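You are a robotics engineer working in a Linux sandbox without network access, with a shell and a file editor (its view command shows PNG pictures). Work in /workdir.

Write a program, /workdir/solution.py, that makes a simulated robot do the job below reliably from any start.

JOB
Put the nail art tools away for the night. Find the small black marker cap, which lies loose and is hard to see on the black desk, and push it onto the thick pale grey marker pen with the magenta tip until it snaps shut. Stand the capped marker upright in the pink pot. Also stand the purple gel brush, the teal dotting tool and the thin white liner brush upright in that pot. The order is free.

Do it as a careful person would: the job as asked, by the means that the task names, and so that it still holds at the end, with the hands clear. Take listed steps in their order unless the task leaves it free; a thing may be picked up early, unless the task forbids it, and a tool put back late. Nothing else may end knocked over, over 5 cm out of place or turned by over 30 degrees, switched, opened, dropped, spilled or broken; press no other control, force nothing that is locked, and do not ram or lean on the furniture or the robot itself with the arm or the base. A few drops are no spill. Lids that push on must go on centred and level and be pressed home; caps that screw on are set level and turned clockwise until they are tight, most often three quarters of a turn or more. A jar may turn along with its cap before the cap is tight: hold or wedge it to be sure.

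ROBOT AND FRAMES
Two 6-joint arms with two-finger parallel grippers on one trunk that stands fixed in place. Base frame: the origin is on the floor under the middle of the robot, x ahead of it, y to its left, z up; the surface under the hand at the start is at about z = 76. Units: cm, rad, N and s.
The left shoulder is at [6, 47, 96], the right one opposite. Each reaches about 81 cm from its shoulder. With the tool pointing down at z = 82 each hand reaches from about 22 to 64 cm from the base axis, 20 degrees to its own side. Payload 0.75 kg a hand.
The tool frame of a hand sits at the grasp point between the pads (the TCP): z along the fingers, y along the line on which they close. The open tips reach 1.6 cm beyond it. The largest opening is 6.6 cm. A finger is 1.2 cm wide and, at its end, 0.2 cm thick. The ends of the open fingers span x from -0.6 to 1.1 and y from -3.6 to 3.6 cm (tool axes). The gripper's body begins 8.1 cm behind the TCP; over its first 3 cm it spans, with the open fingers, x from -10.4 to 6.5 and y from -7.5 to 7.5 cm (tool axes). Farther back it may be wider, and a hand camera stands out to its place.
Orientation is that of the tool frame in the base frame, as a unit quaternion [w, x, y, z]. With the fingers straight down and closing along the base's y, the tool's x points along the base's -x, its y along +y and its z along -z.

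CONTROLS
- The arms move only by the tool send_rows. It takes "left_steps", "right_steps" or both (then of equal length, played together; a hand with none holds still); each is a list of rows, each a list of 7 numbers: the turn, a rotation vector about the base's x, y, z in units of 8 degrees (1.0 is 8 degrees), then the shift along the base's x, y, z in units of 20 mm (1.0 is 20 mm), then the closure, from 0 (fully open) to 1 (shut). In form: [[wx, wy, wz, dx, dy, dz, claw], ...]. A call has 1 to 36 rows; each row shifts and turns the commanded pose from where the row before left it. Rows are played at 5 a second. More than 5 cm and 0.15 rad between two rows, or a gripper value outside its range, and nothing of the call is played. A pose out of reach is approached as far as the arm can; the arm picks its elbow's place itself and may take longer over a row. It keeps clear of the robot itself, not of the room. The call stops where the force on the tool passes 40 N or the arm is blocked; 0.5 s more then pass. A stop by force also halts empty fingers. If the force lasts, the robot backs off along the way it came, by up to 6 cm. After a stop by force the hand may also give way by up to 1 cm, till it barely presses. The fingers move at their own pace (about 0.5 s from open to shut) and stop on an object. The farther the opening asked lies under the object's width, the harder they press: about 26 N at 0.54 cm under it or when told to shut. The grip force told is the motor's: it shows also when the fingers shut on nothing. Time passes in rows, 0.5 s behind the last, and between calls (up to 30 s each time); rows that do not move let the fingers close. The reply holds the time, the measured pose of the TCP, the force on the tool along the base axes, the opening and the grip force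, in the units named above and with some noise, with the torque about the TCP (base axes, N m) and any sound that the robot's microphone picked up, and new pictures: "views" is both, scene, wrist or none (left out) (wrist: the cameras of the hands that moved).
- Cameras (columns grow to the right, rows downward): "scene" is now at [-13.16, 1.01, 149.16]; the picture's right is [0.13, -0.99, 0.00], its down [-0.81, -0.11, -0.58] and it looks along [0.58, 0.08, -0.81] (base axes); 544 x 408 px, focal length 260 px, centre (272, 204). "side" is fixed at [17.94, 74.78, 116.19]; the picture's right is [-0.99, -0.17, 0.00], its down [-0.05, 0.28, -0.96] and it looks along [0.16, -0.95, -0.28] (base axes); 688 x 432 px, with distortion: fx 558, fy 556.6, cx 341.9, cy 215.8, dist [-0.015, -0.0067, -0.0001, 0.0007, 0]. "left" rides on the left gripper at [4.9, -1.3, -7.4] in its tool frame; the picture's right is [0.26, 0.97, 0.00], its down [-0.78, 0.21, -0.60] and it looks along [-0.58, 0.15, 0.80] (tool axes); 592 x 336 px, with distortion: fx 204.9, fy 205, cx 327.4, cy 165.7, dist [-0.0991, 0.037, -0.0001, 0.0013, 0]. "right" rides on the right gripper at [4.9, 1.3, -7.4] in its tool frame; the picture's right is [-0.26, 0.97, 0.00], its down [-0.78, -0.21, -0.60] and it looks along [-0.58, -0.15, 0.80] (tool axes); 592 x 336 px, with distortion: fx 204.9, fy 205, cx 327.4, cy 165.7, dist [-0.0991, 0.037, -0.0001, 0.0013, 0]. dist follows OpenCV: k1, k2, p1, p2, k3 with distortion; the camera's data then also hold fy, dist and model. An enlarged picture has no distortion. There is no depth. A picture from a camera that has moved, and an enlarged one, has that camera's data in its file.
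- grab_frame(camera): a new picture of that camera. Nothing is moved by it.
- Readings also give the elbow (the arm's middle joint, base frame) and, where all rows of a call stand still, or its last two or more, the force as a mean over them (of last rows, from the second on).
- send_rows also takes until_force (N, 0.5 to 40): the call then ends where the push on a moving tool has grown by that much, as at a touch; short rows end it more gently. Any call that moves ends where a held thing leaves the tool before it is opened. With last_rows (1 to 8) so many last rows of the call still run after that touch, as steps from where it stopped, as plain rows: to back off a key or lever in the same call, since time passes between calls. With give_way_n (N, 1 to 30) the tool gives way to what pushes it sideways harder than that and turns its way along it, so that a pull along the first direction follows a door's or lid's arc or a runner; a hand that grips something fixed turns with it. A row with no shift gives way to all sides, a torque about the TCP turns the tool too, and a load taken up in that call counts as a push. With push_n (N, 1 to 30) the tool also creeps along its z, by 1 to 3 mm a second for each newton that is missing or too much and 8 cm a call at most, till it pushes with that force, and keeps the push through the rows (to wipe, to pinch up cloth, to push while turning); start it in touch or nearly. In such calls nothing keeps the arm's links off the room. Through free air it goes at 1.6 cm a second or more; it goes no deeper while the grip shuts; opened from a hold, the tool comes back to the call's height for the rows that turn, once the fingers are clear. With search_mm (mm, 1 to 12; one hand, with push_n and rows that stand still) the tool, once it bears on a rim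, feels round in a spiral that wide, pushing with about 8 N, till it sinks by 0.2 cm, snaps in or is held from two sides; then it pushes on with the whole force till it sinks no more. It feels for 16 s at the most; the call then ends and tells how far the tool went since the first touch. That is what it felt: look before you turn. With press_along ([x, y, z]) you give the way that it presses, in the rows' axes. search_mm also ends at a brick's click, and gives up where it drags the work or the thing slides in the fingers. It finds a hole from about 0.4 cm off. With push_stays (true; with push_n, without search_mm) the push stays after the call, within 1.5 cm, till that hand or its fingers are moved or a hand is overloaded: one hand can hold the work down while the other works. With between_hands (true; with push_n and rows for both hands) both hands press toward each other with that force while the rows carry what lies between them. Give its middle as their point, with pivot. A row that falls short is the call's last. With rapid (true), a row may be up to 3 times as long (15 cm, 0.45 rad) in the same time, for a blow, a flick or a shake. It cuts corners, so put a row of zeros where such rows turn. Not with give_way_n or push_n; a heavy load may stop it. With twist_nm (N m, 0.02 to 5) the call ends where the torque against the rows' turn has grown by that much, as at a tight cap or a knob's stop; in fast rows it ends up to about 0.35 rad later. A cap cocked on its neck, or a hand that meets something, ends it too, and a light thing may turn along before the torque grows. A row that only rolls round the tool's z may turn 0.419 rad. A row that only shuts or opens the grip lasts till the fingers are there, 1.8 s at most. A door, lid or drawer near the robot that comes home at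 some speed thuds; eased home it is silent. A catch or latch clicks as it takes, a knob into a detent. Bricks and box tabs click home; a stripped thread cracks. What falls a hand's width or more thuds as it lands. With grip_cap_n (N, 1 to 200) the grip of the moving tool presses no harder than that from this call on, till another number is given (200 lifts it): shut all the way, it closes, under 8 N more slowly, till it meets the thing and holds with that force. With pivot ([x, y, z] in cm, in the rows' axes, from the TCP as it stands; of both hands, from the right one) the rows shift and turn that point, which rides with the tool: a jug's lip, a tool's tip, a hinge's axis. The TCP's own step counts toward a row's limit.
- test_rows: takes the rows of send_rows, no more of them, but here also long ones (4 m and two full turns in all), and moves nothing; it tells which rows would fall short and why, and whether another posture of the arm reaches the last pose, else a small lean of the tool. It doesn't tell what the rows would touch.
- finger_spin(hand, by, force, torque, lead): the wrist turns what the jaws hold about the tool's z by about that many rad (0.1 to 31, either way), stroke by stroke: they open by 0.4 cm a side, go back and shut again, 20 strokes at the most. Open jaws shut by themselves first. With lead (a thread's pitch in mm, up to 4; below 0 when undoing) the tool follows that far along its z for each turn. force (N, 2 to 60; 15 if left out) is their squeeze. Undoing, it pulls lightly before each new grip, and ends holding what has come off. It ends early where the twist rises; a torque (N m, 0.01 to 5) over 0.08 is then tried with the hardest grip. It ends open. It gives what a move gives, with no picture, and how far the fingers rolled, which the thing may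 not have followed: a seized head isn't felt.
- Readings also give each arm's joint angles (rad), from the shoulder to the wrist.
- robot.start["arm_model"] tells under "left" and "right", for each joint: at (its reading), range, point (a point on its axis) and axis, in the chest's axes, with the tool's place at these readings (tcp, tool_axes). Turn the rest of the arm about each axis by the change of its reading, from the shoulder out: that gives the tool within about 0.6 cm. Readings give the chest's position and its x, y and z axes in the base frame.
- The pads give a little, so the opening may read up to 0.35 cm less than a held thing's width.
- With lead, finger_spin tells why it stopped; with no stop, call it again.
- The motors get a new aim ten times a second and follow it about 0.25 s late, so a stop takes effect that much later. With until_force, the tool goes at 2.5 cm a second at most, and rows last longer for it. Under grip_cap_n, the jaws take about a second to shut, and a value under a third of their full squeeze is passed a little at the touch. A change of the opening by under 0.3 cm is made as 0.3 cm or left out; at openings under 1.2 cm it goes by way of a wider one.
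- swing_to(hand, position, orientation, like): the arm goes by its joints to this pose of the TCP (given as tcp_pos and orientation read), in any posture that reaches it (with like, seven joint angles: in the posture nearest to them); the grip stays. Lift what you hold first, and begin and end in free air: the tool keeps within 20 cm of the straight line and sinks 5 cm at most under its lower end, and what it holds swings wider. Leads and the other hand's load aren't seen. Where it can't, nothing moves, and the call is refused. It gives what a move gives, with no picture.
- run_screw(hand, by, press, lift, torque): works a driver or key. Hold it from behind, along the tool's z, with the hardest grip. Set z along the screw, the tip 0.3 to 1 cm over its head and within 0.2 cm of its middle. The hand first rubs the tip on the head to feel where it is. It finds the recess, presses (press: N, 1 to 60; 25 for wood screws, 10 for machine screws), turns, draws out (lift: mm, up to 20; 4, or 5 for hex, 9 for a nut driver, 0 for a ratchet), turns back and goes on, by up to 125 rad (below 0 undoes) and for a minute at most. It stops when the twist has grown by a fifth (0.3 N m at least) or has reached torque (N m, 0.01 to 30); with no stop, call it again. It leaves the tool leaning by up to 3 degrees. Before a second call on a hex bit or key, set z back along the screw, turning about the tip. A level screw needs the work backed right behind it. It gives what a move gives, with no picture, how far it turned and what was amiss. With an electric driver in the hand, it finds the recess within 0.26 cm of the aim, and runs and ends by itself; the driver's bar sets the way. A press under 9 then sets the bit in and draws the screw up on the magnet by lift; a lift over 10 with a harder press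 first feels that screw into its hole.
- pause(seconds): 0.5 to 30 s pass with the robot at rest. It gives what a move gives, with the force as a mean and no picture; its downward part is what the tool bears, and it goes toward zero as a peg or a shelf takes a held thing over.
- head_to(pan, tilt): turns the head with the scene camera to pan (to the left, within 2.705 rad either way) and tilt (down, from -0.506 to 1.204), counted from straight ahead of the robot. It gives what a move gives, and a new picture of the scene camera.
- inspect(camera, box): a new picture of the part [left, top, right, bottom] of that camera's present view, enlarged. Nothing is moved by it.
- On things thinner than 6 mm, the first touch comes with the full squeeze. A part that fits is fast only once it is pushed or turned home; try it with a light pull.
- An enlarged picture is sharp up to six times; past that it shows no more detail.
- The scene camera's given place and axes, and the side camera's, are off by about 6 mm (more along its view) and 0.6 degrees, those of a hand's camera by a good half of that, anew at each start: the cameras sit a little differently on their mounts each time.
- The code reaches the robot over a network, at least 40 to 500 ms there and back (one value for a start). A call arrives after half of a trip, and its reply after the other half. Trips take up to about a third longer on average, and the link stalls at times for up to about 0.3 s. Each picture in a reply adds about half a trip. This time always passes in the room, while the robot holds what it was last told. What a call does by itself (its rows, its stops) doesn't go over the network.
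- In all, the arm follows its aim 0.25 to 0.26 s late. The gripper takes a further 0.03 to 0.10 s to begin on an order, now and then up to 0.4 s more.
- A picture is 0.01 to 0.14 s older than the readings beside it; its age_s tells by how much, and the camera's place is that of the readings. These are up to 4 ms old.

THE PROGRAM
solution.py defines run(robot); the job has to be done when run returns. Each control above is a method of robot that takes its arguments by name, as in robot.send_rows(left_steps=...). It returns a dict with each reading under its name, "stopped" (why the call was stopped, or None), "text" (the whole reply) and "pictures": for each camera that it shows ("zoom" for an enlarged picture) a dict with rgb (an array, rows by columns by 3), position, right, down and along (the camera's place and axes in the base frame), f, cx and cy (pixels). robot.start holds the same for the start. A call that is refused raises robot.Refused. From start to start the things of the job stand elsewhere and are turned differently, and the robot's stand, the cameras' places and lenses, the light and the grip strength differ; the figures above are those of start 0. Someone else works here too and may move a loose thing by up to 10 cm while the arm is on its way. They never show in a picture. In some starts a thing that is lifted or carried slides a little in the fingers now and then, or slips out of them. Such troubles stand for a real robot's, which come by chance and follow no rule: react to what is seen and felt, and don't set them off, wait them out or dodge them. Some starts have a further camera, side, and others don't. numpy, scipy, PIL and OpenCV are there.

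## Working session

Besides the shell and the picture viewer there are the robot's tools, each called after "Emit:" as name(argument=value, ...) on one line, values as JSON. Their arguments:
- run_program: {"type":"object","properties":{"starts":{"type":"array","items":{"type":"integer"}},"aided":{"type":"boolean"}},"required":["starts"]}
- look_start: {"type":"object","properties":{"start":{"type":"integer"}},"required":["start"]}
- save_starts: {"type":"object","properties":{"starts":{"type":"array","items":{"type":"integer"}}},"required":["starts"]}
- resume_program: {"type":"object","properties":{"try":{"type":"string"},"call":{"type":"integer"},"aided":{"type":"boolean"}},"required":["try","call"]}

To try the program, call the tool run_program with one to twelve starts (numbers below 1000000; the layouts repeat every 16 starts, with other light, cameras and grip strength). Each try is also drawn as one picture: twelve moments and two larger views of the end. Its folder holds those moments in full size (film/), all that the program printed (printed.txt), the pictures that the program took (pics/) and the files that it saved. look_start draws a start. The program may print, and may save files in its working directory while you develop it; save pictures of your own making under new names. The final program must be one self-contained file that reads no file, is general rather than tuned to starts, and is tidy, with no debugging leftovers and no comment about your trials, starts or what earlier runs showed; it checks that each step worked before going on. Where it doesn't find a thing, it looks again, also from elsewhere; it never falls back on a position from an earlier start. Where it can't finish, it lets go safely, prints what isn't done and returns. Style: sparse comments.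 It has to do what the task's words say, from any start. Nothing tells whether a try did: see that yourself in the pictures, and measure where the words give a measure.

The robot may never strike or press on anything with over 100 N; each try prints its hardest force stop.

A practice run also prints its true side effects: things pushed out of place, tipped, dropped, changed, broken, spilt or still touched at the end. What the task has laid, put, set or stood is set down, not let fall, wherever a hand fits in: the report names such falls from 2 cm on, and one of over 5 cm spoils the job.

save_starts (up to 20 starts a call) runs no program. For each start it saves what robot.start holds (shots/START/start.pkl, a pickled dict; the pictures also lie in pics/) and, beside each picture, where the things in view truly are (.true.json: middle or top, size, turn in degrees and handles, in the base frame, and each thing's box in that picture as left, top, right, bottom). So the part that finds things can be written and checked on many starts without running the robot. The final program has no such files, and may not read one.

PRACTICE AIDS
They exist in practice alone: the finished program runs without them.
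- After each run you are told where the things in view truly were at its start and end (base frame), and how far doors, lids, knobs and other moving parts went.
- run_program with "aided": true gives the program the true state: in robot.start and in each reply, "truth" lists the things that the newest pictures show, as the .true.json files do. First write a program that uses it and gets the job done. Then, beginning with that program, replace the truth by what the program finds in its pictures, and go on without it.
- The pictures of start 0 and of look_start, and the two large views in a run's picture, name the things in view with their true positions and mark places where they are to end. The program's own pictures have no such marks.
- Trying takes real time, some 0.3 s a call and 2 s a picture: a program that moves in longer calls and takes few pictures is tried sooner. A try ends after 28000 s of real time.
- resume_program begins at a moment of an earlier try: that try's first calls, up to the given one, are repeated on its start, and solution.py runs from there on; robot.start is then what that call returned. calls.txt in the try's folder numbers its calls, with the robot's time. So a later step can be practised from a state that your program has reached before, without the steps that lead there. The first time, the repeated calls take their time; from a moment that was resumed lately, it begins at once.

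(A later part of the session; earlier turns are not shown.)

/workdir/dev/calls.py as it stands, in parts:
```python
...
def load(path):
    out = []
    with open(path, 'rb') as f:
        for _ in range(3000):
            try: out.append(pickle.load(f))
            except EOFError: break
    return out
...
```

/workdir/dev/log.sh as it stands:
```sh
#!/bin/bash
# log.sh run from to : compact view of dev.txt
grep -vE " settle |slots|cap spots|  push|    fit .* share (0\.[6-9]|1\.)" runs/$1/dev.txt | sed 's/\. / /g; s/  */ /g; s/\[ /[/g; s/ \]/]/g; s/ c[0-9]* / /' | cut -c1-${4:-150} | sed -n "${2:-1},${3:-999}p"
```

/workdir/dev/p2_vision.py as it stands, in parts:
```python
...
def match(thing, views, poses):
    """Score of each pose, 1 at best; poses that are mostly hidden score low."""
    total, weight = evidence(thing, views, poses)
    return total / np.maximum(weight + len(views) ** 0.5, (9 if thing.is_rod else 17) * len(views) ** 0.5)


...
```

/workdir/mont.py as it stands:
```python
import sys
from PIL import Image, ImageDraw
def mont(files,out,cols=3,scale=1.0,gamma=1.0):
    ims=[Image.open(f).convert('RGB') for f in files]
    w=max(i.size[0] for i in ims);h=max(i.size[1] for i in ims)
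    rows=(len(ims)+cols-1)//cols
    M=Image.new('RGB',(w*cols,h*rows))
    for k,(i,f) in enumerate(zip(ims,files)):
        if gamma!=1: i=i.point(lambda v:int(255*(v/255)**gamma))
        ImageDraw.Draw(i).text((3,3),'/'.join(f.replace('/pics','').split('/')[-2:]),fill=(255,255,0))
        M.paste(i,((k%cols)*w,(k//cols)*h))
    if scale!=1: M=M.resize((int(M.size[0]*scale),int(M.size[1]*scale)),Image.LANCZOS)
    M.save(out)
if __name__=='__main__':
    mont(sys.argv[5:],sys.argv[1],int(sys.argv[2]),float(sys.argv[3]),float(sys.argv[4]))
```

Emit:
run_program(starts=[61,62,63,64,65,66,67,68,69,70,71,72], aided=true)

```text
start 61: the program ran to its end; ended at 472 s after 264 calls; force stops 0; side effects: none; picture: runs/031_start61/film.png
truly, at the start (base frame, cm): marker pen middle [39.1, 10.0, 76.6], turned -90.0 degrees; brush pot middle [51.5, 1.5, 79.8], turned -115.0 degrees; gel brush middle [30.9, 18.0, 76.4], turned -90.0 degrees; dotting tool middle [30.7, -4.0, 76.4], turned -90.0 degrees; liner brush middle [45.7, 22.0, 76.4], turned -90.0 degrees; marker cap middle [45.0, -3.0, 77.1], turned -90.0 degrees; gel polish box lid middle [61.4, -20.8, 77.9], turned to -0.0 degrees (shut 0.0, open 150.0); gel polish box middle [61.6, -20.7, 76.9], turned -72.0 degrees
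truly, at the end (base frame, cm): marker pen middle [53.5, 1.5, 82.3], turned -92.0 degrees; brush pot middle [51.5, 1.5, 79.8], turned -116.0 degrees; gel brush middle [51.9, -1.0, 83.3], turned -8.0 degrees; dotting tool middle [52.6, 3.8, 83.5], turned -2.0 degrees; liner brush middle [49.0, 1.8, 83.5], turned -57.0 degrees; gel polish bottle middle [54.5, -42.7, 78.0], turned -46.0 degrees; swatch stick middle [57.0, -42.9, 76.2], turned -64.0 degrees; brush cap middle [56.6, -48.6, 76.8], turned 16.0 degrees; gel polish box lid middle [61.4, -20.8, 77.9], turned to -0.0 degrees (shut 0.0, open 150.0); gel polish box middle [61.6, -20.7, 76.9], turned -72.0 degrees; marker cap middle [54.6, 1.5, 87.6], turned 45.0 degrees
truly, parts that move: gel polish box lid turns from 0 (shut) to 150 (open) degrees: -0 at the start, -0 to -0 on the way, -0 at the end; nail tip case lid turns from 0 (shut) to 115 (open) degrees: -0 at the start, -0 to -0 on the way, -0 at the end; ten second key slides from 0 (shut) to 2 (open) mm: -0 at the start, -0 to -0 on the way, -0 at the end; thirty second key slides from 0 (shut) to 2 (open) mm: -0 at the start, -0 to -0 on the way, -0 at the end
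Setback: the marker slipped out.
The liner brush was let go inside the pot, but is hidden there.
The marker is capped and all four tools stand in the pot.

start 62: the program ran to its end; ended at 527 s after 260 calls; force stops 0; side effects: none; picture: runs/031_start62/film.png
truly, at the start (base frame, cm): marker pen middle [39.1, -5.0, 76.6], turned -90.0 degrees; brush pot middle [50.6, -7.6, 79.8], turned 98.0 degrees; gel brush middle [30.9, 3.0, 76.4], turned -90.0 degrees; dotting tool middle [30.7, -19.0, 76.4], turned -90.0 degrees; liner brush middle [45.7, 7.0, 76.4], turned -90.0 degrees; marker cap middle [45.0, -18.0, 77.1], turned -90.0 degrees
truly, at the end (base frame, cm): marker pen middle [52.7, -7.6, 82.3], turned 14.0 degrees; brush pot middle [50.6, -7.6, 79.8], turned 98.0 degrees; gel brush middle [51.4, -5.3, 83.3], turned -16.0 degrees; dotting tool middle [51.9, -9.7, 83.5], turned 19.0 degrees; liner brush middle [48.1, -7.6, 83.6], turned -62.0 degrees; marker cap middle [53.6, -7.5, 87.6], turned -83.0 degrees; gel polish box lid middle [61.4, -35.8, 77.9], turned to -0.0 degrees (shut 0.0, open 150.0); gel polish box middle [61.6, -35.7, 76.9], turned -72.0 degrees; gel polish bottle middle [54.5, -57.7, 78.0], turned -46.0 degrees; swatch stick middle [57.0, -57.9, 76.2], turned -64.0 degrees; mixing cup middle [67.9, -33.9, 76.8], turned -90.0 degrees
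truly, parts that move: gel polish box lid turns from 0 (shut) to 150 (open) degrees: -0 at the start, -0 to -0 on the way, -0 at the end; nail tip case lid turns from 0 (shut) to 115 (open) degrees: -0 at the start, -0 to -0 on the way, -0 at the end
Setback: the gel brush is not under the hand.
The marker is capped and all four tools stand in the pot.

start 63: the program ran to its end; ended at 439 s after 249 calls; force stops 0; side effects: none; picture: runs/031_start63/film.png
truly, at the start (base frame, cm): marker pen middle [39.1, 5.0, 76.6], turned -90.0 degrees; brush pot middle [50.8, 1.5, 79.8], turned 176.0 degrees; gel brush middle [30.9, 13.0, 76.4], turned -90.0 degrees; dotting tool middle [30.7, -9.0, 76.4], turned -90.0 degrees; liner brush middle [45.7, 17.0, 76.4], turned -90.0 degrees; marker cap middle [45.0, -8.0, 77.1], turned -90.0 degrees; gel polish box lid middle [61.4, -25.8, 77.9], turned to -0.0 degrees (shut 0.0, open 150.0); gel polish box middle [61.6, -25.7, 76.9], turned -72.0 degrees; jar lid middle [72.0, -5.0, 78.1], turned -90.0 degrees; mixing cup middle [67.9, -23.8, 76.8], turned -90.0 degrees
truly, at the end (base frame, cm): marker pen middle [52.8, 1.5, 82.3], turned 103.0 degrees; brush pot middle [50.8, 1.5, 79.8], turned 176.0 degrees; gel brush middle [50.1, 3.9, 83.3], turned -1.0 degrees; dotting tool middle [52.0, -0.6, 83.5], turned 29.0 degrees; liner brush middle [48.9, -0.1, 83.5], turned -94.0 degrees; gel polish bottle middle [54.5, -47.7, 78.0], turned -46.0 degrees; gel polish box lid middle [61.4, -25.8, 77.9], turned to -0.0 degrees (shut 0.0, open 150.0); swatch stick middle [57.0, -47.9, 76.2], turned -64.0 degrees; gel polish box middle [61.6, -25.7, 76.9], turned -72.0 degrees; marker cap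 middle [53.9, 1.4, 87.5], turned 8.0 degrees; brush cap middle [56.6, -53.6, 76.8], turned 16.0 degrees
truly, parts that move: gel polish box lid turns from 0 (shut) to 150 (open) degrees: -0 at the start, -0 to -0 on the way, -0 at the end; nail tip case lid turns from 0 (shut) to 115 (open) degrees: -0 at the start, -0 to -0 on the way, -0 at the end
Setback: the liner brush is not under the hand.
The marker is capped and all four tools stand in the pot.

start 64: the program ran to its end; ended at 497 s after 279 calls; force stops 0; side effects: none; picture: runs/031_start64/film.png
truly, at the start (base frame, cm): marker pen middle [39.1, 5.0, 76.6], turned -90.0 degrees; brush pot middle [52.6, 2.2, 79.8], turned -162.0 degrees; gel brush middle [30.9, 13.0, 76.4], turned -90.0 degrees; dotting tool middle [30.7, -9.0, 76.4], turned -90.0 degrees; liner brush middle [45.7, 17.0, 76.4], turned -90.0 degrees; marker cap middle [45.0, -8.0, 77.1], turned -90.0 degrees; gel polish box lid middle [61.4, -25.8, 77.9], turned to -0.0 degrees (shut 0.0, open 150.0); gel polish box middle [61.6, -25.7, 76.9], turned -72.0 degrees
truly, at the end (base frame, cm): marker pen middle [54.6, 2.4, 82.3], turned 87.0 degrees; brush pot middle [52.6, 2.2, 79.8], turned -162.0 degrees; gel brush middle [52.9, -0.3, 83.3], turned -8.0 degrees; dotting tool middle [52.9, 4.6, 83.4], turned 3.0 degrees; liner brush middle [50.8, 0.5, 83.5], turned -20.0 degrees; gel polish bottle middle [54.5, -47.7, 78.0], turned -46.0 degrees; swatch stick middle [57.0, -47.9, 76.2], turned -64.0 degrees; gel polish box lid middle [61.4, -25.8, 77.9], turned to -0.0 degrees (shut 0.0, open 150.0); gel polish box middle [61.6, -25.7, 76.9], turned -72.0 degrees; brush cap middle [56.6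, -53.6, 76.8], turned 16.0 degrees; marker cap middle [55.7, 2.4, 87.6], turned 71.0 degrees
truly, parts that move: gel polish box lid turns from 0 (shut) to 150 (open) degrees: -0 at the start, -0 to -0 on the way, -0 at the end; nail tip case lid turns from 0 (shut) to 115 (open) degrees: -0 at the start, -0 to -0 on the way, -0 at the end
The marker is capped and all four tools stand in the pot.

start 65: the program ran to its end; ended at 517 s after 258 calls; force stops 1, the hardest at 40 N; side effects: none; picture: runs/031_start65/film.png
truly, at the start (base frame, cm): marker pen middle [39.1, 0.0, 76.6], turned -90.0 degrees; brush pot middle [51.9, 0.6, 79.8], turned -139.0 degrees; gel brush middle [30.9, 8.0, 76.4], turned -90.0 degrees; dotting tool middle [30.7, -14.0, 76.4], turned -90.0 degrees; liner brush middle [45.7, 12.0, 76.4], turned -90.0 degrees; marker cap middle [45.0, -13.0, 77.1], turned -90.0 degrees
truly, at the end (base frame, cm): marker pen middle [54.0, 0.8, 82.3], turned 122.0 degrees; brush pot middle [51.9, 0.6, 79.8], turned -139.0 degrees; gel brush middle [53.0, 2.7, 83.4], turned -2.0 degrees; dotting tool middle [51.1, -1.8, 83.4], turned 23.0 degrees; liner brush middle [49.6, 1.7, 83.6], turned 34.0 degrees; gel polish box lid middle [61.4, -30.8, 77.9], turned to -0.0 degrees (shut 0.0, open 150.0); gel polish bottle middle [54.5, -52.7, 78.0], turned -46.0 degrees; gel polish box middle [61.6, -30.7, 76.9], turned -72.0 degrees; swatch stick middle [57.0, -52.9, 76.2], turned -64.0 degrees; marker cap middle [55.1, 0.9, 87.5], turned 87.0 degrees; brush cap middle [56.6, -58.6, 76.8], turned 16.0 degrees; mixing cup middle [67.9, -28.9, 76.8], turned -90.0 degrees
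truly, parts that move: gel polish box lid turns from 0 (shut) to 150 (open) degrees: -0 at the start, -0 to -0 on the way, -0 at the end; nail tip case lid turns from 0 (shut) to 115 (open) degrees: -0 at the start, -0 to -0 on the way, -0 at the end
Setback: the liner brush is not under the hand.
The marker is capped and all four tools stand in the pot.

start 66: the program ran to its end; ended at 516 s after 261 calls; force stops 0; side effects: none; picture: runs/031_start66/film.png
truly, at the start (base frame, cm): marker pen middle [39.1, 5.0, 76.6], turned -90.0 degrees; brush pot middle [53.2, -6.5, 79.8], turned 163.0 degrees; gel brush middle [30.9, 13.0, 76.4], turned -90.0 degrees; dotting tool middle [30.7, -9.0, 76.4], turned -90.0 degrees; liner brush middle [45.7, 17.0, 76.4], turned -90.0 degrees; marker cap middle [45.0, -8.0, 77.1], turned -90.0 degrees; gel polish box lid middle [61.4, -25.8, 77.9], turned to -0.0 degrees (shut 0.0, open 150.0); gel polish box middle [61.6, -25.7, 76.9], turned -72.0 degrees; mixing cup middle [67.9, -23.9, 76.8], turned -90.0 degrees
truly, at the end (base frame, cm): marker pen middle [55.2, -5.8, 82.3], turned 86.0 degrees; brush pot middle [53.2, -6.5, 79.8], turned 163.0 degrees; gel brush middle [53.3, -9.0, 83.3], turned -21.0 degrees; dotting tool middle [53.1, -4.0, 83.5], turned 31.0 degrees; liner brush middle [51.4, -8.2, 83.5], turned -21.0 degrees; gel polish bottle middle [54.5, -47.7, 78.0], turned -46.0 degrees; gel polish box lid middle [61.4, -25.8, 77.9], turned to -0.0 degrees (shut 0.0, open 150.0); swatch stick middle [57.0, -47.9, 76.2], turned -64.0 degrees; marker cap middle [56.2, -5.4, 87.5], turned 69.0 degrees; gel polish box middle [61.6, -25.7, 76.9], turned -72.0 degrees; brush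 cap middle [56.6, -53.6, 76.8], turned 16.0 degrees
truly, parts that move: gel polish box lid turns from 0 (shut) to 150 (open) degrees: -0 at the start, -0 to -0 on the way, -0 at the end; nail tip case lid turns from 0 (shut) to 115 (open) degrees: -0 at the start, -0 to -0 on the way, -0 at the end; ten second key slides from 0 (shut) to 2 (open) mm: -0 at the start, -0 to -0 on the way, -0 at the end; thirty second key slides from 0 (shut) to 2 (open) mm: -0 at the start, -0 to -0 on the way, -0 at the end; sixty second key slides from 0 (shut) to 2 (open) mm: -0 at the start, -0 to -0 on the way, -0 at the end
The liner brush was let go inside the pot, but is hidden there.
The marker is capped and all four tools stand in the pot.

start 67: the program ran to its end; ended at 457 s after 238 calls; force stops 0; side effects: none; picture: runs/031_start67/film.png
truly, at the start (base frame, cm): marker pen middle [39.1, -5.0, 76.6], turned -90.0 degrees; brush pot middle [54.2, 0.9, 79.8], turned 56.0 degrees; gel brush middle [30.9, 3.0, 76.4], turned -90.0 degrees; dotting tool middle [30.7, -19.0, 76.4], turned -90.0 degrees; liner brush middle [45.7, 7.0, 76.4], turned -90.0 degrees; marker cap middle [45.0, -18.0, 77.1], turned -90.0 degrees
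truly, at the end (base frame, cm): marker pen middle [56.2, 1.0, 82.3], turned 79.0 degrees; brush pot middle [54.2, 0.9, 79.8], turned 56.0 degrees; gel brush middle [52.6, 2.8, 83.3], turned 7.0 degrees; dotting tool middle [55.7, -1.1, 83.5], turned 18.0 degrees; liner brush middle [52.7, -1.2, 83.5], turned -7.0 degrees; gel polish box lid middle [61.4, -35.8, 77.9], turned to -0.0 degrees (shut 0.0, open 150.0); gel polish box middle [61.6, -35.7, 76.9], turned -72.0 degrees; gel polish bottle middle [54.5, -57.7, 78.0], turned -46.0 degrees; marker cap middle [57.3, 1.0, 87.5], turned 74.0 degrees; swatch stick middle [57.0, -57.9, 76.2], turned -64.0 degrees
truly, parts that move: gel polish box lid turns from 0 (shut) to 150 (open) degrees: -0 at the start, -0 to -0 on the way, -0 at the end; nail tip case lid turns from 0 (shut) to 115 (open) degrees: -0 at the start, -0 to -0 on the way, -0 at the end; small foam drawer slides from 0 (shut) to 115 (open) mm: 0 at the start, 0 to 0 on the way, 0 at the end
The marker is capped and all four tools stand in the pot.

start 68: the program ran to its end; ended at 502 s after 272 calls; force stops 0; side effects: none; picture: runs/031_start68/film.png
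truly, at the start (base frame, cm): marker pen middle [39.1, 0.0, 76.6], turned -90.0 degrees; brush pot middle [53.6, -2.2, 79.8], turned -3.0 degrees; gel brush middle [30.9, 8.0, 76.4], turned -90.0 degrees; dotting tool middle [30.7, -14.0, 76.4], turned -90.0 degrees; liner brush middle [45.7, 12.0, 76.4], turned -90.0 degrees; marker cap middle [45.0, -13.0, 77.1], turned -90.0 degrees; gel polish box lid middle [61.4, -30.8, 77.9], turned to -0.0 degrees (shut 0.0, open 150.0); gel polish box middle [61.6, -30.7, 76.9], turned -72.0 degrees
truly, at the end (base frame, cm): marker pen middle [55.5, -2.9, 82.3], turned 86.0 degrees; brush pot middle [53.6, -2.2, 79.8], turned -3.0 degrees; gel brush middle [54.8, 0.0, 83.4], turned 7.0 degrees; dotting tool middle [54.4, -4.6, 83.5], turned -6.0 degrees; liner brush middle [51.1, -2.0, 83.5], turned -58.0 degrees; gel polish bottle middle [54.5, -52.7, 78.0], turned -46.0 degrees; gel polish box lid middle [61.4, -30.8, 77.9], turned to -0.0 degrees (shut 0.0, open 150.0); gel polish box middle [61.6, -30.7, 76.9], turned -72.0 degrees; swatch stick middle [57.0, -52.9, 76.2], turned -64.0 degrees; marker cap middle [56.5, -3.2, 87.6], turned 68.0 degrees; brush cap middle [56.6, -58.6, 76.8], turned 16.0 degrees; mixing cup middle [67.9, -28.8, 76.8], turned -90.0 degrees
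truly, parts that move: gel polish box lid turns from 0 (shut) to 150 (open) degrees: -0 at the start, -0 to -0 on the way, -0 at the end; nail tip case lid turns from 0 (shut) to 115 (open) degrees: -0 at the start, -0 to -0 on the way, -0 at the end
The marker is capped and all four tools stand in the pot.

start 69: the program ran to its end; ended at 468 s after 234 calls; force stops 0; side effects: none; picture: runs/031_start69/film.png
truly, at the start (base frame, cm): marker pen middle [39.1, 5.0, 76.6], turned -90.0 degrees; brush pot middle [51.6, 3.0, 79.8], turned 72.0 degrees; gel brush middle [30.9, 13.0, 76.4], turned -90.0 degrees; dotting tool middle [30.7, -9.0, 76.4], turned -90.0 degrees; liner brush middle [45.7, 17.0, 76.4], turned -90.0 degrees; marker cap middle [45.0, -8.0, 77.1], turned -90.0 degrees; gel polish box lid middle [61.4, -25.8, 77.9], turned to -0.0 degrees (shut 0.0, open 150.0); gel polish box middle [61.6, -25.7, 76.9], turned -72.0 degrees; emery board middle [75.0, 16.0, 76.2], turned -90.0 degrees; mixing cup middle [67.9, -23.8, 76.8], turned -90.0 degrees; false nail tip middle [72.0, 4.8, 76.4], turned -8.0 degrees
truly, at the end (base frame, cm): marker pen middle [53.7, 3.0, 82.3], turned 89.0 degrees; brush pot middle [51.6, 3.0, 79.8], turned 72.0 degrees; gel brush middle [52.9, 5.0, 83.3], turned 13.0 degrees; dotting tool middle [52.8, 0.9, 83.5], turned 19.0 degrees; liner brush middle [50.2, 5.0, 83.5], turned 26.0 degrees; gel polish bottle middle [54.5, -47.7, 78.0], turned -46.0 degrees; gel polish box lid middle [61.4, -25.8, 77.9], turned to -0.0 degrees (shut 0.0, open 150.0); swatch stick middle [57.0, -47.9, 76.2], turned -64.0 degrees; gel polish box middle [61.6, -25.7, 76.9], turned -72.0 degrees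; marker cap middle [54.7, 3.2, 87.6], turned 55.0 degrees; brush cap middle [56.6, -53.6, 76.8], turned 16.0 degrees
truly, parts that move: gel polish box lid turns from 0 (shut) to 150 (open) degrees: -0 at the start, -0 to -0 on the way, -0 at the end; nail tip case lid turns from 0 (shut) to 115 (open) degrees: -0 at the start, -0 to -0 on the way, -0 at the end
The marker is capped and all four tools stand in the pot.

start 70: the program ran to its end; ended at 496 s after 242 calls; force stops 0; side effects: none; picture: runs/031_start70/film.png
truly, at the start (base frame, cm): marker pen middle [39.1, -5.0, 76.6], turned -90.0 degrees; brush pot middle [53.9, -1.0, 79.8], turned -20.0 degrees; gel brush middle [30.9, 3.0, 76.4], turned -90.0 degrees; dotting tool middle [30.7, -19.0, 76.4], turned -90.0 degrees; liner brush middle [45.7, 7.0, 76.4], turned -90.0 degrees; marker cap middle [45.0, -18.0, 77.1], turned -90.0 degrees; gel polish box lid middle [61.4, -35.8, 77.9], turned to -0.0 degrees (shut 0.0, open 150.0); gel polish box middle [61.6, -35.7, 76.9], turned -72.0 degrees; mixing cup middle [67.9, -33.8, 76.8], turned -90.0 degrees; jar lid middle [72.0, -15.0, 78.1], turned -90.0 degrees
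truly, at the end (base frame, cm): marker pen middle [55.8, -1.7, 82.3], turned 85.0 degrees; brush pot middle [53.9, -1.0, 79.8], turned -20.0 degrees; gel brush middle [55.5, 1.0, 83.3], turned 29.0 degrees; dotting tool middle [53.3, -3.4, 83.5], turned 6.0 degrees; liner brush middle [51.5, -0.1, 83.5], turned -69.0 degrees; gel polish box lid middle [61.4, -35.8, 77.9], turned to -0.0 degrees (shut 0.0, open 150.0); gel polish box middle [61.6, -35.7, 76.9], turned -72.0 degrees; gel polish bottle middle [54.5, -57.7, 78.0], turned -46.0 degrees; marker cap middle [57.0, -2.2, 87.5], turned 112.0 degrees; swatch stick middle [57.0, -57.9, 76.2], turned -64.0 degrees; mixing cup middle [67.9, -33.8, 76.8], turned -90.0 degrees
truly, parts that move: gel polish box lid turns from 0 (shut) to 150 (open) degrees: -0 at the start, -0 to -0 on the way, -0 at the end; nail tip case lid turns from 0 (shut) to 115 (open) degrees: -0 at the start, -0 to -0 on the way, -0 at the end
The marker is capped and all four tools stand in the pot.

start 71: the program ran to its end; ended at 520 s after 254 calls; force stops 0; side effects: none; picture: runs/031_start71/film.png
truly, at the start (base frame, cm): marker pen middle [39.1, 5.0, 76.6], turned -90.0 degrees; brush pot middle [47.6, -1.1, 79.8], turned 18.0 degrees; gel brush middle [30.9, 13.0, 76.4], turned -90.0 degrees; dotting tool middle [30.7, -9.0, 76.4], turned -90.0 degrees; liner brush middle [45.7, 17.0, 76.4], turned -90.0 degrees
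truly, at the end (base frame, cm): marker pen middle [49.6, -1.3, 82.3], turned 95.0 degrees; brush pot middle [47.6, -1.1, 79.8], turned 18.0 degrees; gel brush middle [49.1, 0.9, 83.3], turned -2.0 degrees; dotting tool middle [48.1, -3.5, 83.5], turned -4.0 degrees; liner brush middle [45.2, -0.8, 83.5], turned -65.0 degrees; gel polish bottle middle [54.5, -47.7, 78.0], turned -46.0 degrees; gel polish box lid middle [61.4, -25.8, 77.9], turned to -0.0 degrees (shut 0.0, open 150.0); marker cap middle [50.6, -1.4, 87.6], turned 6.0 degrees; swatch stick middle [57.0, -47.9, 76.2], turned -64.0 degrees; gel polish box middle [61.6, -25.7, 76.9], turned -72.0 degrees; brush cap middle [56.6, -53.6, 76.8], turned 16.0 degrees
truly, parts that move: gel polish box lid turns from 0 (shut) to 150 (open) degrees: -0 at the start, -0 to -0 on the way, -0 at the end; nail tip case lid turns from 0 (shut) to 115 (open) degrees: -0 at the start, -0 to -0 on the way, -0 at the end
The marker is capped and all four tools stand in the pot.

start 72: the program ran to its end; ended at 535 s after 283 calls; force stops 0; side effects: none; picture: runs/031_start72/film.png
truly, at the start (base frame, cm): marker pen middle [39.1, 10.0, 76.6], turned -90.0 degrees; brush pot middle [53.7, -3.5, 79.8], turned -113.0 degrees; gel brush middle [30.9, 18.0, 76.4], turned -90.0 degrees; dotting tool middle [30.7, -4.0, 76.4], turned -90.0 degrees; liner brush middle [45.7, 22.0, 76.4], turned -90.0 degrees; marker cap middle [45.0, -3.0, 77.1], turned -90.0 degrees; gel polish box lid middle [61.4, -20.8, 77.9], turned to -0.0 degrees (shut 0.0, open 150.0); gel polish box middle [61.6, -20.7, 76.9], turned -72.0 degrees; mixing cup middle [67.9, -18.8, 76.8], turned -90.0 degrees
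truly, at the end (base frame, cm): marker pen middle [55.6, -4.2, 82.3], turned 87.0 degrees; brush pot middle [53.7, -3.5, 79.8], turned -113.0 degrees; gel brush middle [54.8, -1.3, 83.3], turned -9.0 degrees; dotting tool middle [53.3, -5.9, 83.5], turned -3.0 degrees; liner brush middle [51.2, -3.2, 83.5], turned -54.0 degrees; gel polish bottle middle [54.5, -42.7, 78.0], turned -46.0 degrees; swatch stick middle [57.0, -42.9, 76.2], turned -64.0 degrees; brush cap middle [56.6, -48.6, 76.8], turned 16.0 degrees; gel polish box lid middle [61.4, -20.8, 77.9], turned to -0.0 degrees (shut 0.0, open 150.0); marker cap middle [56.6, -4.5, 87.6], turned 69.0 degrees; gel polish box middle [61.6, -20.7, 76.9], turned -72.0 degrees
truly, parts that move: gel polish box lid turns from 0 (shut) to 150 (open) degrees: -0 at the start, -0 to -0 on the way, -0 at the end; nail tip case lid turns from 0 (shut) to 115 (open) degrees: -0 at the start, -0 to -0 on the way, -0 at the end; ten second key slides from 0 (shut) to 2 (open) mm: -0 at the start, -0 to -0 on the way, -0 at the end; thirty second key slides from 0 (shut) to 2 (open) mm: -0 at the start, -0 to -0 on the way, -0 at the end; sixty second key slides from 0 (shut) to 2 (open) mm: -0 at the start, -0 to -0 on the way, -0 at the end; low heat key slides from 0 (shut) to 2 (open) mm: -0 at the start, -0 to -0 on the way, -0 at the end
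The marker is capped and all four tools stand in the pot.
```

```bash
cd /workdir && grep -nE -B6 -A6 "STOP" runs/031_start65/dev.txt | sed 's/  */ /g' | cut -c1-170 | head -40; echo ------; dev/log.sh 031_start61 | grep -n -B8 -A14 "slipped" | head -60
```

```text
83-[139-139] t295 c1 slots left 94 cost 6.4 point [ 0.93 -0.22 -0.28] axis [0.1 0.18 0.98]
84-[139-139] t295 c1 slots right 108 cost 6.4 point [ 0.89 0.25 -0.38] axis [0.04 0.2 0.98]
85-[141-142] t305 c0 settle tol 0.5 l dp [-0.15 -0.1 0.38] dr 0.010 F [ 1 -1 -9]
86-[143-143] t305 c0 locate True [0.92 0.69] gel brush [30.58 8.19 76.4 ] ax [-1. -0. 0.] d [-0.32 0.19 0. ] tilt 90
87-[145-146] t312 c0 settle tol 0.25 l dp [ 0.05 -0.07 -0. ] dr 0.006 F [ 0 0 -10]
88-[148-148] t315 c0 settle tol 0.15 l dp [-0.03 0.06 0.03] dr 0.004 F [ 1 -1 6]
89: STOP 150 stopped in row 1 (left hand): the force on the tool passed its limit at 40 N (the readings are from after the stop); the commanded pose is now the measured o
90-[149-151] t319 c0 grip left 0 -> 0.68
91-[139-152] t321 c0 take left gel brush [30.57 8.4 80.03] ax [-1. -0. 0.] d [-0.43 0.2 0.03] tilt 90 grasp [9.2 0.22 0. ] hold [-8.63 -0. 3.34] [ 0.98 -0. -0.22]
92-[152-152] t321 c1 slots left 96 cost 6.4 point [ 0.93 -0.22 -0.28] axis [0.1 0.18 0.98]
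93-[153-155] t331 c0 settle tol 0.5 l dp [-0.06 -0.11 -0.25] dr 0.012 F [ 7 -7 -8]
94-[155-156] t335 c0 watch_pot right tcp [ 45.42 -12.88 109.03] eye [ 44.41 -19.88 113.48] room 6.0
95- fit gel brush share 0.93 x [ 0.02 0.01 -0.05 0. -0. ] [3. 1.] [0. 0.]
------
16- fit cap share 0.40 x [0.03 0.03 -0.06] [-6 2.] [-0 7.]
17-[43-43] t112 locate True [0.97 0.47] cap [44.73 -2.84 77.1] ax [0 0 1.] d [-0.27 0.16 0] tilt 0
18-[35-43] t112 find_cap cap [44.73 -2.84 77.1] ax [0 0 1.] d [-0.27 0.16 0] tilt 0
19-[45-45] t116 locate True [0.96 0.96] pot [50.86 1.71 79.75] ax [0 0 1.] d [-0.64 0.21 -0.05] tilt 0
20-[45-45] t116 plan_capping 13 cost 5.0 left foot [38 4 76.] point [-0.34 -0.94 0] pick [1.05 0.4]
21-[49-49] t129 locate True [0.91 0.7] marker [38.84 10.21 76.58] ax [-1 0.01 0] d [-0.26 0.21 -0.02] tilt 90
22-[54-55] t138 grip left 0 -> 1.09
23- STOP 56 stopped in row 6 (left hand): the held thing left the tool; the commanded pose is now the measured one
24:[45-56] take TROUBLE the marker slipped out
25-[61-61] t147 locate True [0.96 0.96] pot [50.86 1.71 79.75] ax [0 0 1.] d [-0.64 0.21 -0.05] tilt 0
26-[61-61] t147 locate True [0.64 0.57] marker [38.52 5.01 76.58] ax [-1 -0.09 0] d [-0.38 0.31 -0.02] tilt 90
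27-[62-62] t147 locate True [0.96 0.96] pot [50.85 1.71 79.75] ax [0 0 1.] d [-0.65 0.21 -0.05] tilt 0
28-[62-62] t147 plan_capping 13 cost 5.0 left foot [38 4 76.] point [-0.34 -0.94 0] pick [1.05 0.4]
29-[66-66] t161 locate True [0.91 0.66] marker [38.56 4.91 76.58] ax [-1 -0.09 0] d [-0.34 0.21 -0.02] tilt 90
30-[72-73] t172 grip left 0 -> 1.09
31-[62-74] t174 take left marker [38.59 4.82 80.24] ax [-1 -0.09 0] d [-0.31 0.22 -0.06] tilt 90 grasp [8.2 0.44 0] hold [-7.16 0 4.65] [0.9 -0 -0.43]
32-[75-78] t179 check_hold 0.40 marker [38.04 3.71 84.98] ax [-0 0 1.] d [-0.26 0.01 -0.32] tilt 0 hold [-7.18 0.06 5.05] [0.9 -0.01 -0.43]
33-[80-83] t182 check_hold 0.15 marker [37.89 3.99 81.68] ax [0 -0 1.] d [-0.31 -0.11 -0.42] tilt 0 hold [-7.23 0.04 5.18] [0.9 -0.01 -0.43]
34- fit cap share 0.26 x [0.01 0.03]
35-[88-88] t191 locate True [0.96 0.42] cap [44.65 -2.73 77.1] ax [0 0 1.] d [-0.35 0.27 0] tilt 0
36-[92-93] t199 grip right 0 -> 0.99
37-[83-94] t201 take right cap [44.66 -2.67 80.94] ax [0 0 1.] d [-0.34 0.23 -0.06] tilt 0 grasp [1.05 0.4] hold [0.45 -0 1.82] [-0.39 -0 -0.92]
38-[98-99] t207 sight_seat [-0.05 0.26 0.43] cap [38.05 4.02 89.31] ax [0 -0 1.] d [-0.25 0.22 0.01] tilt 0
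```

```bash
cd /workdir && for s in 61 66; do echo == $s; dev/log.sh 031_start$s | tail -14; done
```

```text
== 61
[226-237] t417 take left liner brush [45.54 22.14 80.41] ax [-1 0 -0.] d [-0.26 0.24 0.01] tilt 90 grasp [9.2 0.38 -0.05] hold [-8.17 0 4.71] [0.93 0 
[238-239] t427 watch_pot right tcp [45.36 -12.84 109.58] eye [43.65 -19.91 113.39] room 6.0
[241-242] t427 check_hold 0.30 liner brush [48.93 1.76 91.98] ax [-0.19 -0 0.98] d [-0.17 0.06 -0.12] tilt 11 hold [-8.17 0.03 5.01] [0.93 -0.01 -0.38
[242-242] t427 locate True [0.8 0.8] pot [51.33 1.56 79.75] ax [0 0 1.] d [-0.17 0.06 -0.05] tilt 0
[248-248] t434 locate True [0.78 0.78] pot [51.1 1.67 79.75] ax [0 0 1.] d [-0.4 0.17 -0.05] tilt 0
[248-250] t440 let_go left potted
[255-255] t447 locate True [0.7 0.7] pot [50.92 1.74 79.75] ax [0 0 1.] d [-0.58 0.24 -0.05] tilt 0
[255-255] t447 locate_in_pot True [0.54 0.44] marker [48.45 1.96 82.52] ax [-0.2 0.04 0.98] d [-5.05 0.46 0.22] tilt 11 butt [-1.2 -0.01] lean 12
[255-255] t447 locate_in_pot True [0.78 0.2] gel brush [51.32 -0.73 83.38] ax [0.03 -0.25 0.97] d [-0.58 0.27 0.08] tilt 14 butt [0.2 -0.72] lean 14
[255-255] t447 locate_in_pot True [0.81 0.6] dotting tool [52.13 3.92 83.57] ax [0.1 0.19 0.98] d [-0.47 0.12 0.07] tilt 15 butt [0.47 0.78] lean 13
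[255-255] t447 locate_in_pot False [0.3 0.3] liner brush
[263-263] t472 locate_in_pot False [0.39 0.22] liner brush
[264-264] t472 locate False [0.42 0.4] liner brush
calls 264 time 471.5 cpu 54.064698317
== 66
[237-238] t475 watch_pot right tcp [48.7 -21.14 108.43] eye [45.98 -28.44 112.61] room 6.0
 fit liner brush share 0.58 x [-2.21 -0.1 -0.07 -0.01 0.05] [2 -2.] [0 0.]
[240-241] t475 check_hold 0.27 liner brush [51.66 -8.1 92.47] ax [-0.15 -0.1 0.98] d [0.46 -0.1 -0.13] tilt 11 hold [-7.88 0.03 4.97] [0.92 -0.02 -0.4
[241-241] t475 locate True [0.88 0.88] pot [53.62 -6.65 79.75] ax [0 0 1.] d [0.42 -0.15 -0.05] tilt 0
[247-247] t484 locate True [0.68 0.68] pot [53.57 -6.57 79.75] ax [0 0 1.] d [0.37 -0.07 -0.05] tilt 0
[247-249] t490 let_go left potted
[254-254] t497 locate True [0.71 0.71] pot [53.44 -6.5 79.75] ax [0 0 1.] d [0.24 -0 -0.05] tilt 0
[254-254] t497 locate_in_pot True [0.42 0.33] marker [54.97 -5.82 82.18] ax [0.38 0.05 0.92] d [-0.23 -0.02 -0.12] tilt 12 butt [-0.81 0.39] lean 23
[254-254] t497 locate_in_pot True [0.61 0.43] gel brush [53.48 -8.9 83.35] ax [-0 -0.27 0.96] d [0.18 0.1 0.05] tilt 15 butt [0.06 -0.51] lean 15
[254-254] t497 locate_in_pot True [0.78 0.7] dotting tool [53.36 -4.01 83.52] ax [0.01 0.25 0.97] d [0.26 -0.01 0.02] tilt 15 butt [-0.12 0.68] lean 1
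[254-254] t497 locate_in_pot False [0.29 0.34] liner brush
[260-260] t515 locate_in_pot False [0.4 0.34] liner brush
[261-261] t515 locate False [0.47 0.41] liner brush
calls 261 time 514.6 cpu 49.036032084
```

```bash
cd /workdir && cat dev/calls.py; python3 dev/calls.py runs/031_start65 146 153 | cut -c1-230; cat dev/debug.py | head -80
```

```text
import pickle, sys
def load(path):
    out = []
    with open(path, 'rb') as f:
        for _ in range(3000):
            try: out.append(pickle.load(f))
            except EOFError: break
    return out
if __name__ == '__main__':
    import numpy as np
    np.set_printoptions(precision=2, suppress=True, linewidth=220)
    calls = load(sys.argv[1] + '/calls.pkl'); a, b = int(sys.argv[2]), int(sys.argv[3])
    for n, (name, k, r) in enumerate(calls):
        if a <= n <= b and name != 'inspect':
            side = 'left' if 'left_steps' in k else 'right'
            rows = np.array(k.get(side + '_steps', [[0] * 7]))
            print(n, name, side, len(rows), 'sum', rows[:, :6].sum(0) * [.1396, .1396, .1396, 2, 2, 2], 'pos', np.array(r[side + '_tcp_pos']), 'q', np.array(r[side + '_joint angles']), 'F', np.array(r[side + '_contact_force']).round(), r[side + '_gripper_width'], r.get('stopped'))
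146 send_rows left 2 sum [-0.05 -0.02 -0.01  0.39 -1.24  2.54] pos [28.69  7.84 79.46] q [ 1.12  0.54  0.    1.75 -0.24  0.76  1.31] F [  0.   0. -10.] 2.24 None
148 send_rows left 11 sum [ 0.05  0.02  0.01 -0.51  0.93 -3.88] pos [28.58  7.94 77.89] q [ 1.12  0.57  0.    1.76 -0.25  0.73  1.32] F [ 1. -1.  6.] 2.24 None
149 send_rows left 3 sum [-0.01 -0.01  0.    0.25 -0.42 -0.12] pos [28.59  7.91 77.87] q [ 1.12  0.57  0.    1.76 -0.25  0.73  1.32] F [-8. 12. 12.] 2.32 None
150 send_rows left 5 sum [-0.01 -0.   -0.    0.02 -0.07  1.23] pos [28.62  7.93 77.87] q [ 1.12  0.57  0.    1.76 -0.25  0.73  1.32] F [-1.  2. -0.] 1.59 stopped in row 1 (left hand): the force on the tool passed its limit at 40 N
151 send_rows left 5 sum [0. 0. 0. 0. 0. 0.] pos [28.6   7.94 77.87] q [ 1.12  0.57  0.    1.76 -0.25  0.73  1.32] F [ 0. -1. -0.] 0.68 None
152 send_rows left 6 sum [-0.02 -0.01 -0.    0.1  -0.33  4.96] pos [28.59  8.1  81.51] q [ 1.12  0.49  0.    1.74 -0.23  0.83  1.29] F [ -0.   0. -10.] 0.68 None
153 send_rows left 29 sum [ 1.97 -1.17 -2.2  23.37 -3.06 10.4 ] pos [52.11  4.03 93.62] q [ 0.96  0.65  0.    1.49 -1.7   0.73 -0.88] F [ 1. -3.  5.] 0.68 None


# ================= development only
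import pickle, time, traceback, os
np.set_printoptions(precision=2, suppress=True, linewidth=200)
NAMES = {'marker': 'marker pen', 'cap': 'marker cap', 'pot': 'brush pot'}
LOG, TRUTH, OUT, REC = [], {}, open('dev.txt', 'w'), open('calls.pkl', 'wb')
JOB, STATES, _init = [], {}, Scout.__init__
def keep_job(s, r): _init(s, r); JOB.append(s)
Scout.__init__ = keep_job
def say(*a):
    print(*a, file=OUT, flush=True)
def slim(r):
    r = dict(r)
    r['pictures'] = {k: dict(p, rgb=cv2.imencode('.png', p['rgb'])[1]) for k, p in r.get('pictures', {}).items()}
    return r
class Spy:
    def __init__(s, robot):
        s.r, s.start, s.n, s.t, s.Refused = robot, robot.start, 0, 0, robot.Refused
        for t in robot.start.get('truth', []): TRUTH[t['name']] = t
        pickle.dump(('start', {}, slim(robot.start)), REC)
    def __getattr__(s, name):
        def f(**k):
            if JOB and JOB[0].head: STATES[s.n] = job_state(JOB[0])
            r = getattr(s.r, name)(**k); s.n += 1; s.t = r.get('time', s.t)
            pickle.dump((name, k, slim(r)), REC); REC.flush()
            for t in r.get('truth', []): TRUTH[t['name']] = t
            if r.get('stopped'): say('  STOP', s.n, r['stopped'])
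            if 'out of reach' in r.get('text', ''): say('  STOP', s.n, [l for l in r['text'].split('\n') if 'out of reach' in l])
            for l in r.get('text', '').split('\n'):
                if 'sound' in l.lower() or 'hear' in l.lower(): say('  SOUND', s.n, l)
            if s.n > 1500: raise SystemExit('too many calls')
            return r
        return f
def wrap(cls, name, after):
    f = getattr(cls, name)
    def g(self, *a, **k):
        n0 = self.robot.n; t0 = time.process_time()
        try: r = f(self, *a, **k)
        except Trouble as e:
            say(f'[{n0}-{self.robot.n}] {name} TROUBLE {e}'); raise
        text = after(self, r, *a, **k)
        if text is not None: say(f'[{n0}-{self.robot.n}] t{self.robot.t:.0f} c{time.process_time() - t0:.0f} {name}', text)
        return r
    setattr(cls, name, g)
def off(th):
    t = TRUTH.get(NAMES.get(th.name, th.name))
    return f"{th.name} {th.at(th.length / 2)} ax {th.axis}" + (f" d {th.at(th.length / 2) - t['centre']} tilt {t.get('tilt')}" if t else '')
def miss(arm, pose):
    p, R = arm.pose(); return f'{arm.name[0]} dp {p - pose[0]} dr {norm(turn_between(R, pose[1])):.3f} F {arm.force.round().astype(int)}'
wrap(Rig, 'settle', lambda s, r, arm, pose, tol: f'tol {tol} ' + miss(arm, pose))
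wrap(Rig, 'grip', lambda s, r, arm, o: f'{arm.name} {o} -> {arm.opening}' if o == 0 else None)
wrap(Scout, 'locate', lambda s, r, th, *a, **k: f'{r} {SCORE[0]} ' + (off(th) if r else th.name))
wrap(Scout, 'locate_in_pot', lambda s, r, th, views: [[draw(v, th, th.pose) for v in views if r], f'{r} {SCORE[0]} ' + (off(th) + f' butt {(th.base - s.pot.base)[:2]} lean {np.degrees(np.arccos(th.axis[2])):.0f}' if r else th.name)][1])
wrap(Scout, 'calibrate', lambda s, r: '\n'.join([''] + [f'{a.name} {np.degrees(a.error[:6])} {a.error[6:9]} {a.error[11:14]}' for a in s.arms] + [off(t) for t in s.rods if t.base is not None]))
wrap(Scout, 'find_cap', lambda s, r: off(s.cap))
wrap(Job, 'take', lambda s, r, arm, th, g: f'{arm.name} {off(th)} grasp {np.array(g.args[1:])} hold {arm.hold[0]} {arm.hold[1]}')
wrap(Job, 'check_hold', lambda s, r, arm, *a: f'{r:.2f} {off(arm.load)} hold {arm.hold[0]} {arm.hold[1]}')
wrap(Job, 'plan_capping', lambda s, r: f'{len(r)} ' + (f'cost {r[0][0]:.1f} {r[0][1].name} foot {r[0][3]} point {r[0][4]} pick {np.array(r[0][5].args[1:])}' if r else ''))
wrap(Job, 'sight_seat', lambda s, r, arm: f'{r - s.marker.at(s.marker.body)} {off(s.cap)}')
def true_gap():
    c, m = TRUTH.get('marker cap'), TRUTH.get('marker pen')
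    return f"true {np.array(c['centre']) - m['centre'] - [0, 0, 5.3]} tilt {c['tilt']} {m['tilt']}" if c and m else ''
wrap(Job, 'sight_mouth', lambda s, r, arm, seat: f'{r is not seat} {s.cap.base - r} F {arm.force.round()} w {arm.opening} {true_gap()}')
wrap(Job, 'start_cap', lambda s, r, arm, p: '')
wrap(Job, 'press', lambda s, r, arm, home: f'{r} {miss(arm, home)} w {arm.opening}')
wrap(Job, 'neck_shows', lambda s, r: f'{r}')
wrap(Job, 'put_down', lambda s, r, arm: arm.name)
wrap(Job, 'let_go', lambda s, r, arm, st: f'{arm.name} {st}')
wrap(Job, 'slots', lambda s, r, arm, rod, hold: f'{arm.name} {len(r)} ' + (f'cost {r[0][0]:.1f} point {r[0][1][1][:, 2]} axis {r[0][1][1] @ hold[1]}' if r else ''))
_command = Rig.command
def command(s, arm, aims, pace=3.0, rest=1):
    try: return _command(s, arm, aims, pace, rest)
    finally:
        if pace == .3 and rest == 2: say('   push', s.robot.n, arm.pose()[0], arm.force, arm.opening, true_gap())
Rig.command = command
SCORE = [None]
def scored(f):
    def g(thing, *a, **k):
        r = f(thing, *a, **k); SCORE[0] = np.array([x[0] for x in r[:2]])
```

```bash
cd /workdir && cat > dev/t_touch.py <<'EOF'
import sys, glob, re, numpy as np
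sys.path.insert(0, 'dev')
from calls import load
rows = []
for d in sorted(sum((glob.glob(f'runs/{p}_start*') for p in sys.argv[1:]), [])):
    calls = load(d + '/calls.pkl')
    for line in open(d + '/dev.txt'):
        m = re.match(r'\[(\d+)-(\d+)\] t\d+ c\d+ grip (\w+) 0 -> ([\d.]+)', line)
        if m:
            a, b, side, w = int(m[1]), int(m[2]), m[3], float(m[4])
            r0, r1 = calls[a][2], calls[b][2]
            rows.append((r0[side + '_contact_force'][2], r1[side + '_contact_force'][2], r1[side + '_tcp_pos'][2] - r0[side + '_tcp_pos'][2], w, b - a))
rows = np.array(rows)
np.set_printoptions(precision=2, suppress=True)
print(len(rows))
for name, col in zip(['Fz before', 'Fz after', 'dz', 'w', 'calls'], rows.T):
    print(name, np.percentile(col, [0, 10, 25, 50, 75, 90, 100]))
EOF
timeout 300 python3 dev/t_touch.py 030 031; grep -n -A32 "^FULL_OPENING\|^def hand_shape" dev/p2_vision.py | head -70
```

```text
104
Fz before [-2.2   4.71  7.65 10.3  13.6  16.77 23.8 ]
Fz after [-5.7  -2.94 -1.55 -0.5   0.2   0.64  4.1 ]
dz [-0.09 -0.03 -0.01  0.01  0.03  0.05  0.14]
w [0.63 0.66 0.67 0.69 1.09 1.11 1.12]
calls [1. 1. 1. 1. 1. 1. 2.]
68:FULL_OPENING = 6.6
69-FINGERTIP = np.array([0.36, 0, 1.6])
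70-FINGERTIP_HALF_WIDTH = 0.51
71-GRIPPER_BODY = [[(-2.2, 2.2), (-7.7, 7.7), (-10.5, -7.6)], [(-3.6, 3.6), (-4.5, 4.5), (-10.5, -7.6)],
72-                [(-11.6, -3), (-2.5, 2.5), (-15.2, -9.8)], [(-3.8, 3), (-3, 3), (-23, -10)],
73-                [(2, 6.7), (-3.2, 3.2), (-11, -9)], [(2, 6.7), (-3.2, 3.2), (-9, -7.2)]]
74-
75-
76-def finger_section(side, opening, z):
77-    depth = FINGERTIP[2] - z
78-    xs = FINGERTIP[0] - FINGERTIP_HALF_WIDTH - 0.4 * min(depth, 6.5), FINGERTIP[0] + FINGERTIP_HALF_WIDTH + 0.235 * depth
79-    ys = opening / 2 + 0.078 * depth, opening / 2 + 0.19 + 0.47 * min(depth, 6.5)
80-    return grid(xs, side * np.array(ys), [z])
81-
82-
83-@functools.cache
84:def hand_shape(opening):
85-    """The gripper as convex parts of eight corners each in the tool frame: ten of the fingers, then the body."""
86-    levels = (1.6, 0.6, -0.6, -2.2, -4.6, -7.6)
87-    fingers = [np.r_[finger_section(side, opening, a), finger_section(side, opening, b)]
88-               for a, b in zip(levels, levels[1:]) for side in (-1, 1)]
89-    return np.array(fingers + [grid(*box) for box in GRIPPER_BODY])
90-
91-
92-# ---------------------------------------------------------------- pictures
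93-
94-HUES = {'purple': (283, 24, 0.42), 'teal': (183, 32, 0.45), 'tan': (32, 18, 0.45), 'pink': (338, 36, 0.17)}
95-
96-
97-class View:
98-    """An undistorted picture, placed by the present calibration of the camera that took it."""
99-
100-    def __init__(self, picture, camera, blocks=(), pot=None):
101-        self.rgb = picture['rgb'].astype(np.float32) * camera.balance
102-        self.f, self.centre, self.drift = picture['f'], np.array([picture['cx'], picture['cy']]), np.zeros(2)
103-        self.camera, self.reading, self.pot, self.maps = camera, camera.reading(picture), pot, {}
104-        self.place()
105-        self.depth = np.full(self.rgb.shape[:2], 1e3, np.float32)
106-        for corners in sorted(blocks, key=lambda corners: -norm(corners.mean(0) - self.eye)):
107-            if ((corners - self.eye) @ self.axes[:, 2]).min() > 1:
108-                distance = norm(corners.mean(0) - self.eye)
109-                hull = cv2.convexHull(self.project(corners).astype(np.int32))
110-                cv2.fillConvexPoly(self.depth, hull, distance)
111-                cv2.polylines(self.depth, [hull], True, distance, int(2 * self.f * camera.doubt / distance) + 1)
112-
113-    def place(self):
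114-        self.eye, self.axes = self.camera.placed(self.reading)
115-
116-    def project(self, points):
```

```bash
cd /workdir && ls runs/031_start66/pics | tail -14; ls runs/031_start66/pics/*.png | tail -7 | tr '\n' ' ' > /tmp/l.txt; python3 mont.py v/m.png 3 0.8 1 $(head -c 2000 /tmp/l.txt | cut -d' ' -f1-6); grep -n -A75 "^def spot_in_pot" dev/p2_vision.py | head -60
```

```text
292_zoom.json
292_zoom.png
293_zoom.json
293_zoom.png
294_zoom.json
294_zoom.png
296_zoom.json
296_zoom.png
299_zoom.json
299_zoom.png
301_zoom.json
301_zoom.png
302_zoom.json
302_zoom.png
507:def spot_in_pot(rod, pot, views):
508-    """Search the pot for a rod: (score, pose) of the likeliest ways for it to stand there, the best first."""
509-    def family(x):
510-        butt, mouth = (pot.base + x[..., k:k + 2] @ [X, Y] + Z * height for k, height in ((0, POT_FLOOR), (2, pot.length)))
511-        return butt, unit(mouth - butt)
512-
513-    def strayed(x):
514-        if rod.state != 'potted':
515-            return 0
516-        butt, mouth = (rod.at(np.array([0, pot.length])) - pot.base)[:, :2]
517-        return np.minimum(0.25 * norm(x[..., :2] - butt), 0.3) + np.minimum(0.025 * norm(x[..., 2:] - mouth) ** 2, 0.07)
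518-
519-    trials = grid(span(-2.5, 2.5, 0.5), span(-2.5, 2.5, 0.5), np.arange(48) * np.pi / 24)
520-    trials = trials[norm(trials[:, :2]) < 2.6]
521-    trials = np.c_[trials[:, :2], heading(trials[:, 2])[:, :2] * (POT_MOUTH - rod.radius)]
522-    found = search(rod, views, family, trials, np.array([0.4, 0.4, 0.25, 0.25]), penalty=strayed)
523-    return [(score + strayed(x), family(x)) for score, x in found]
524-
525-
526-def fit_on_desk(thing, views, pose, doubt=0.4, drifting=()):
527-    """Refine where a thing rests on the desk: (share of its edges that agree, pose)."""
528-    family, x = thing.on_desk(pose)
529-    x, share = fit(thing, views, family, x, np.array([doubt, doubt, 0.8 * doubt / thing.length])[:len(x)], drifting=drifting)
530-    return share, family(x)
531-
532-
533-def measure(thing, views, doubt=0.4):
534-    """Correct a thing's place from the views; tell whether they bear it out."""
535-    share, pose = fit_on_desk(thing, views, thing.pose, doubt)
536-    if share > 0.45:
537-        thing.pose = pose
538-    return share > 0.45
539-
540-
```

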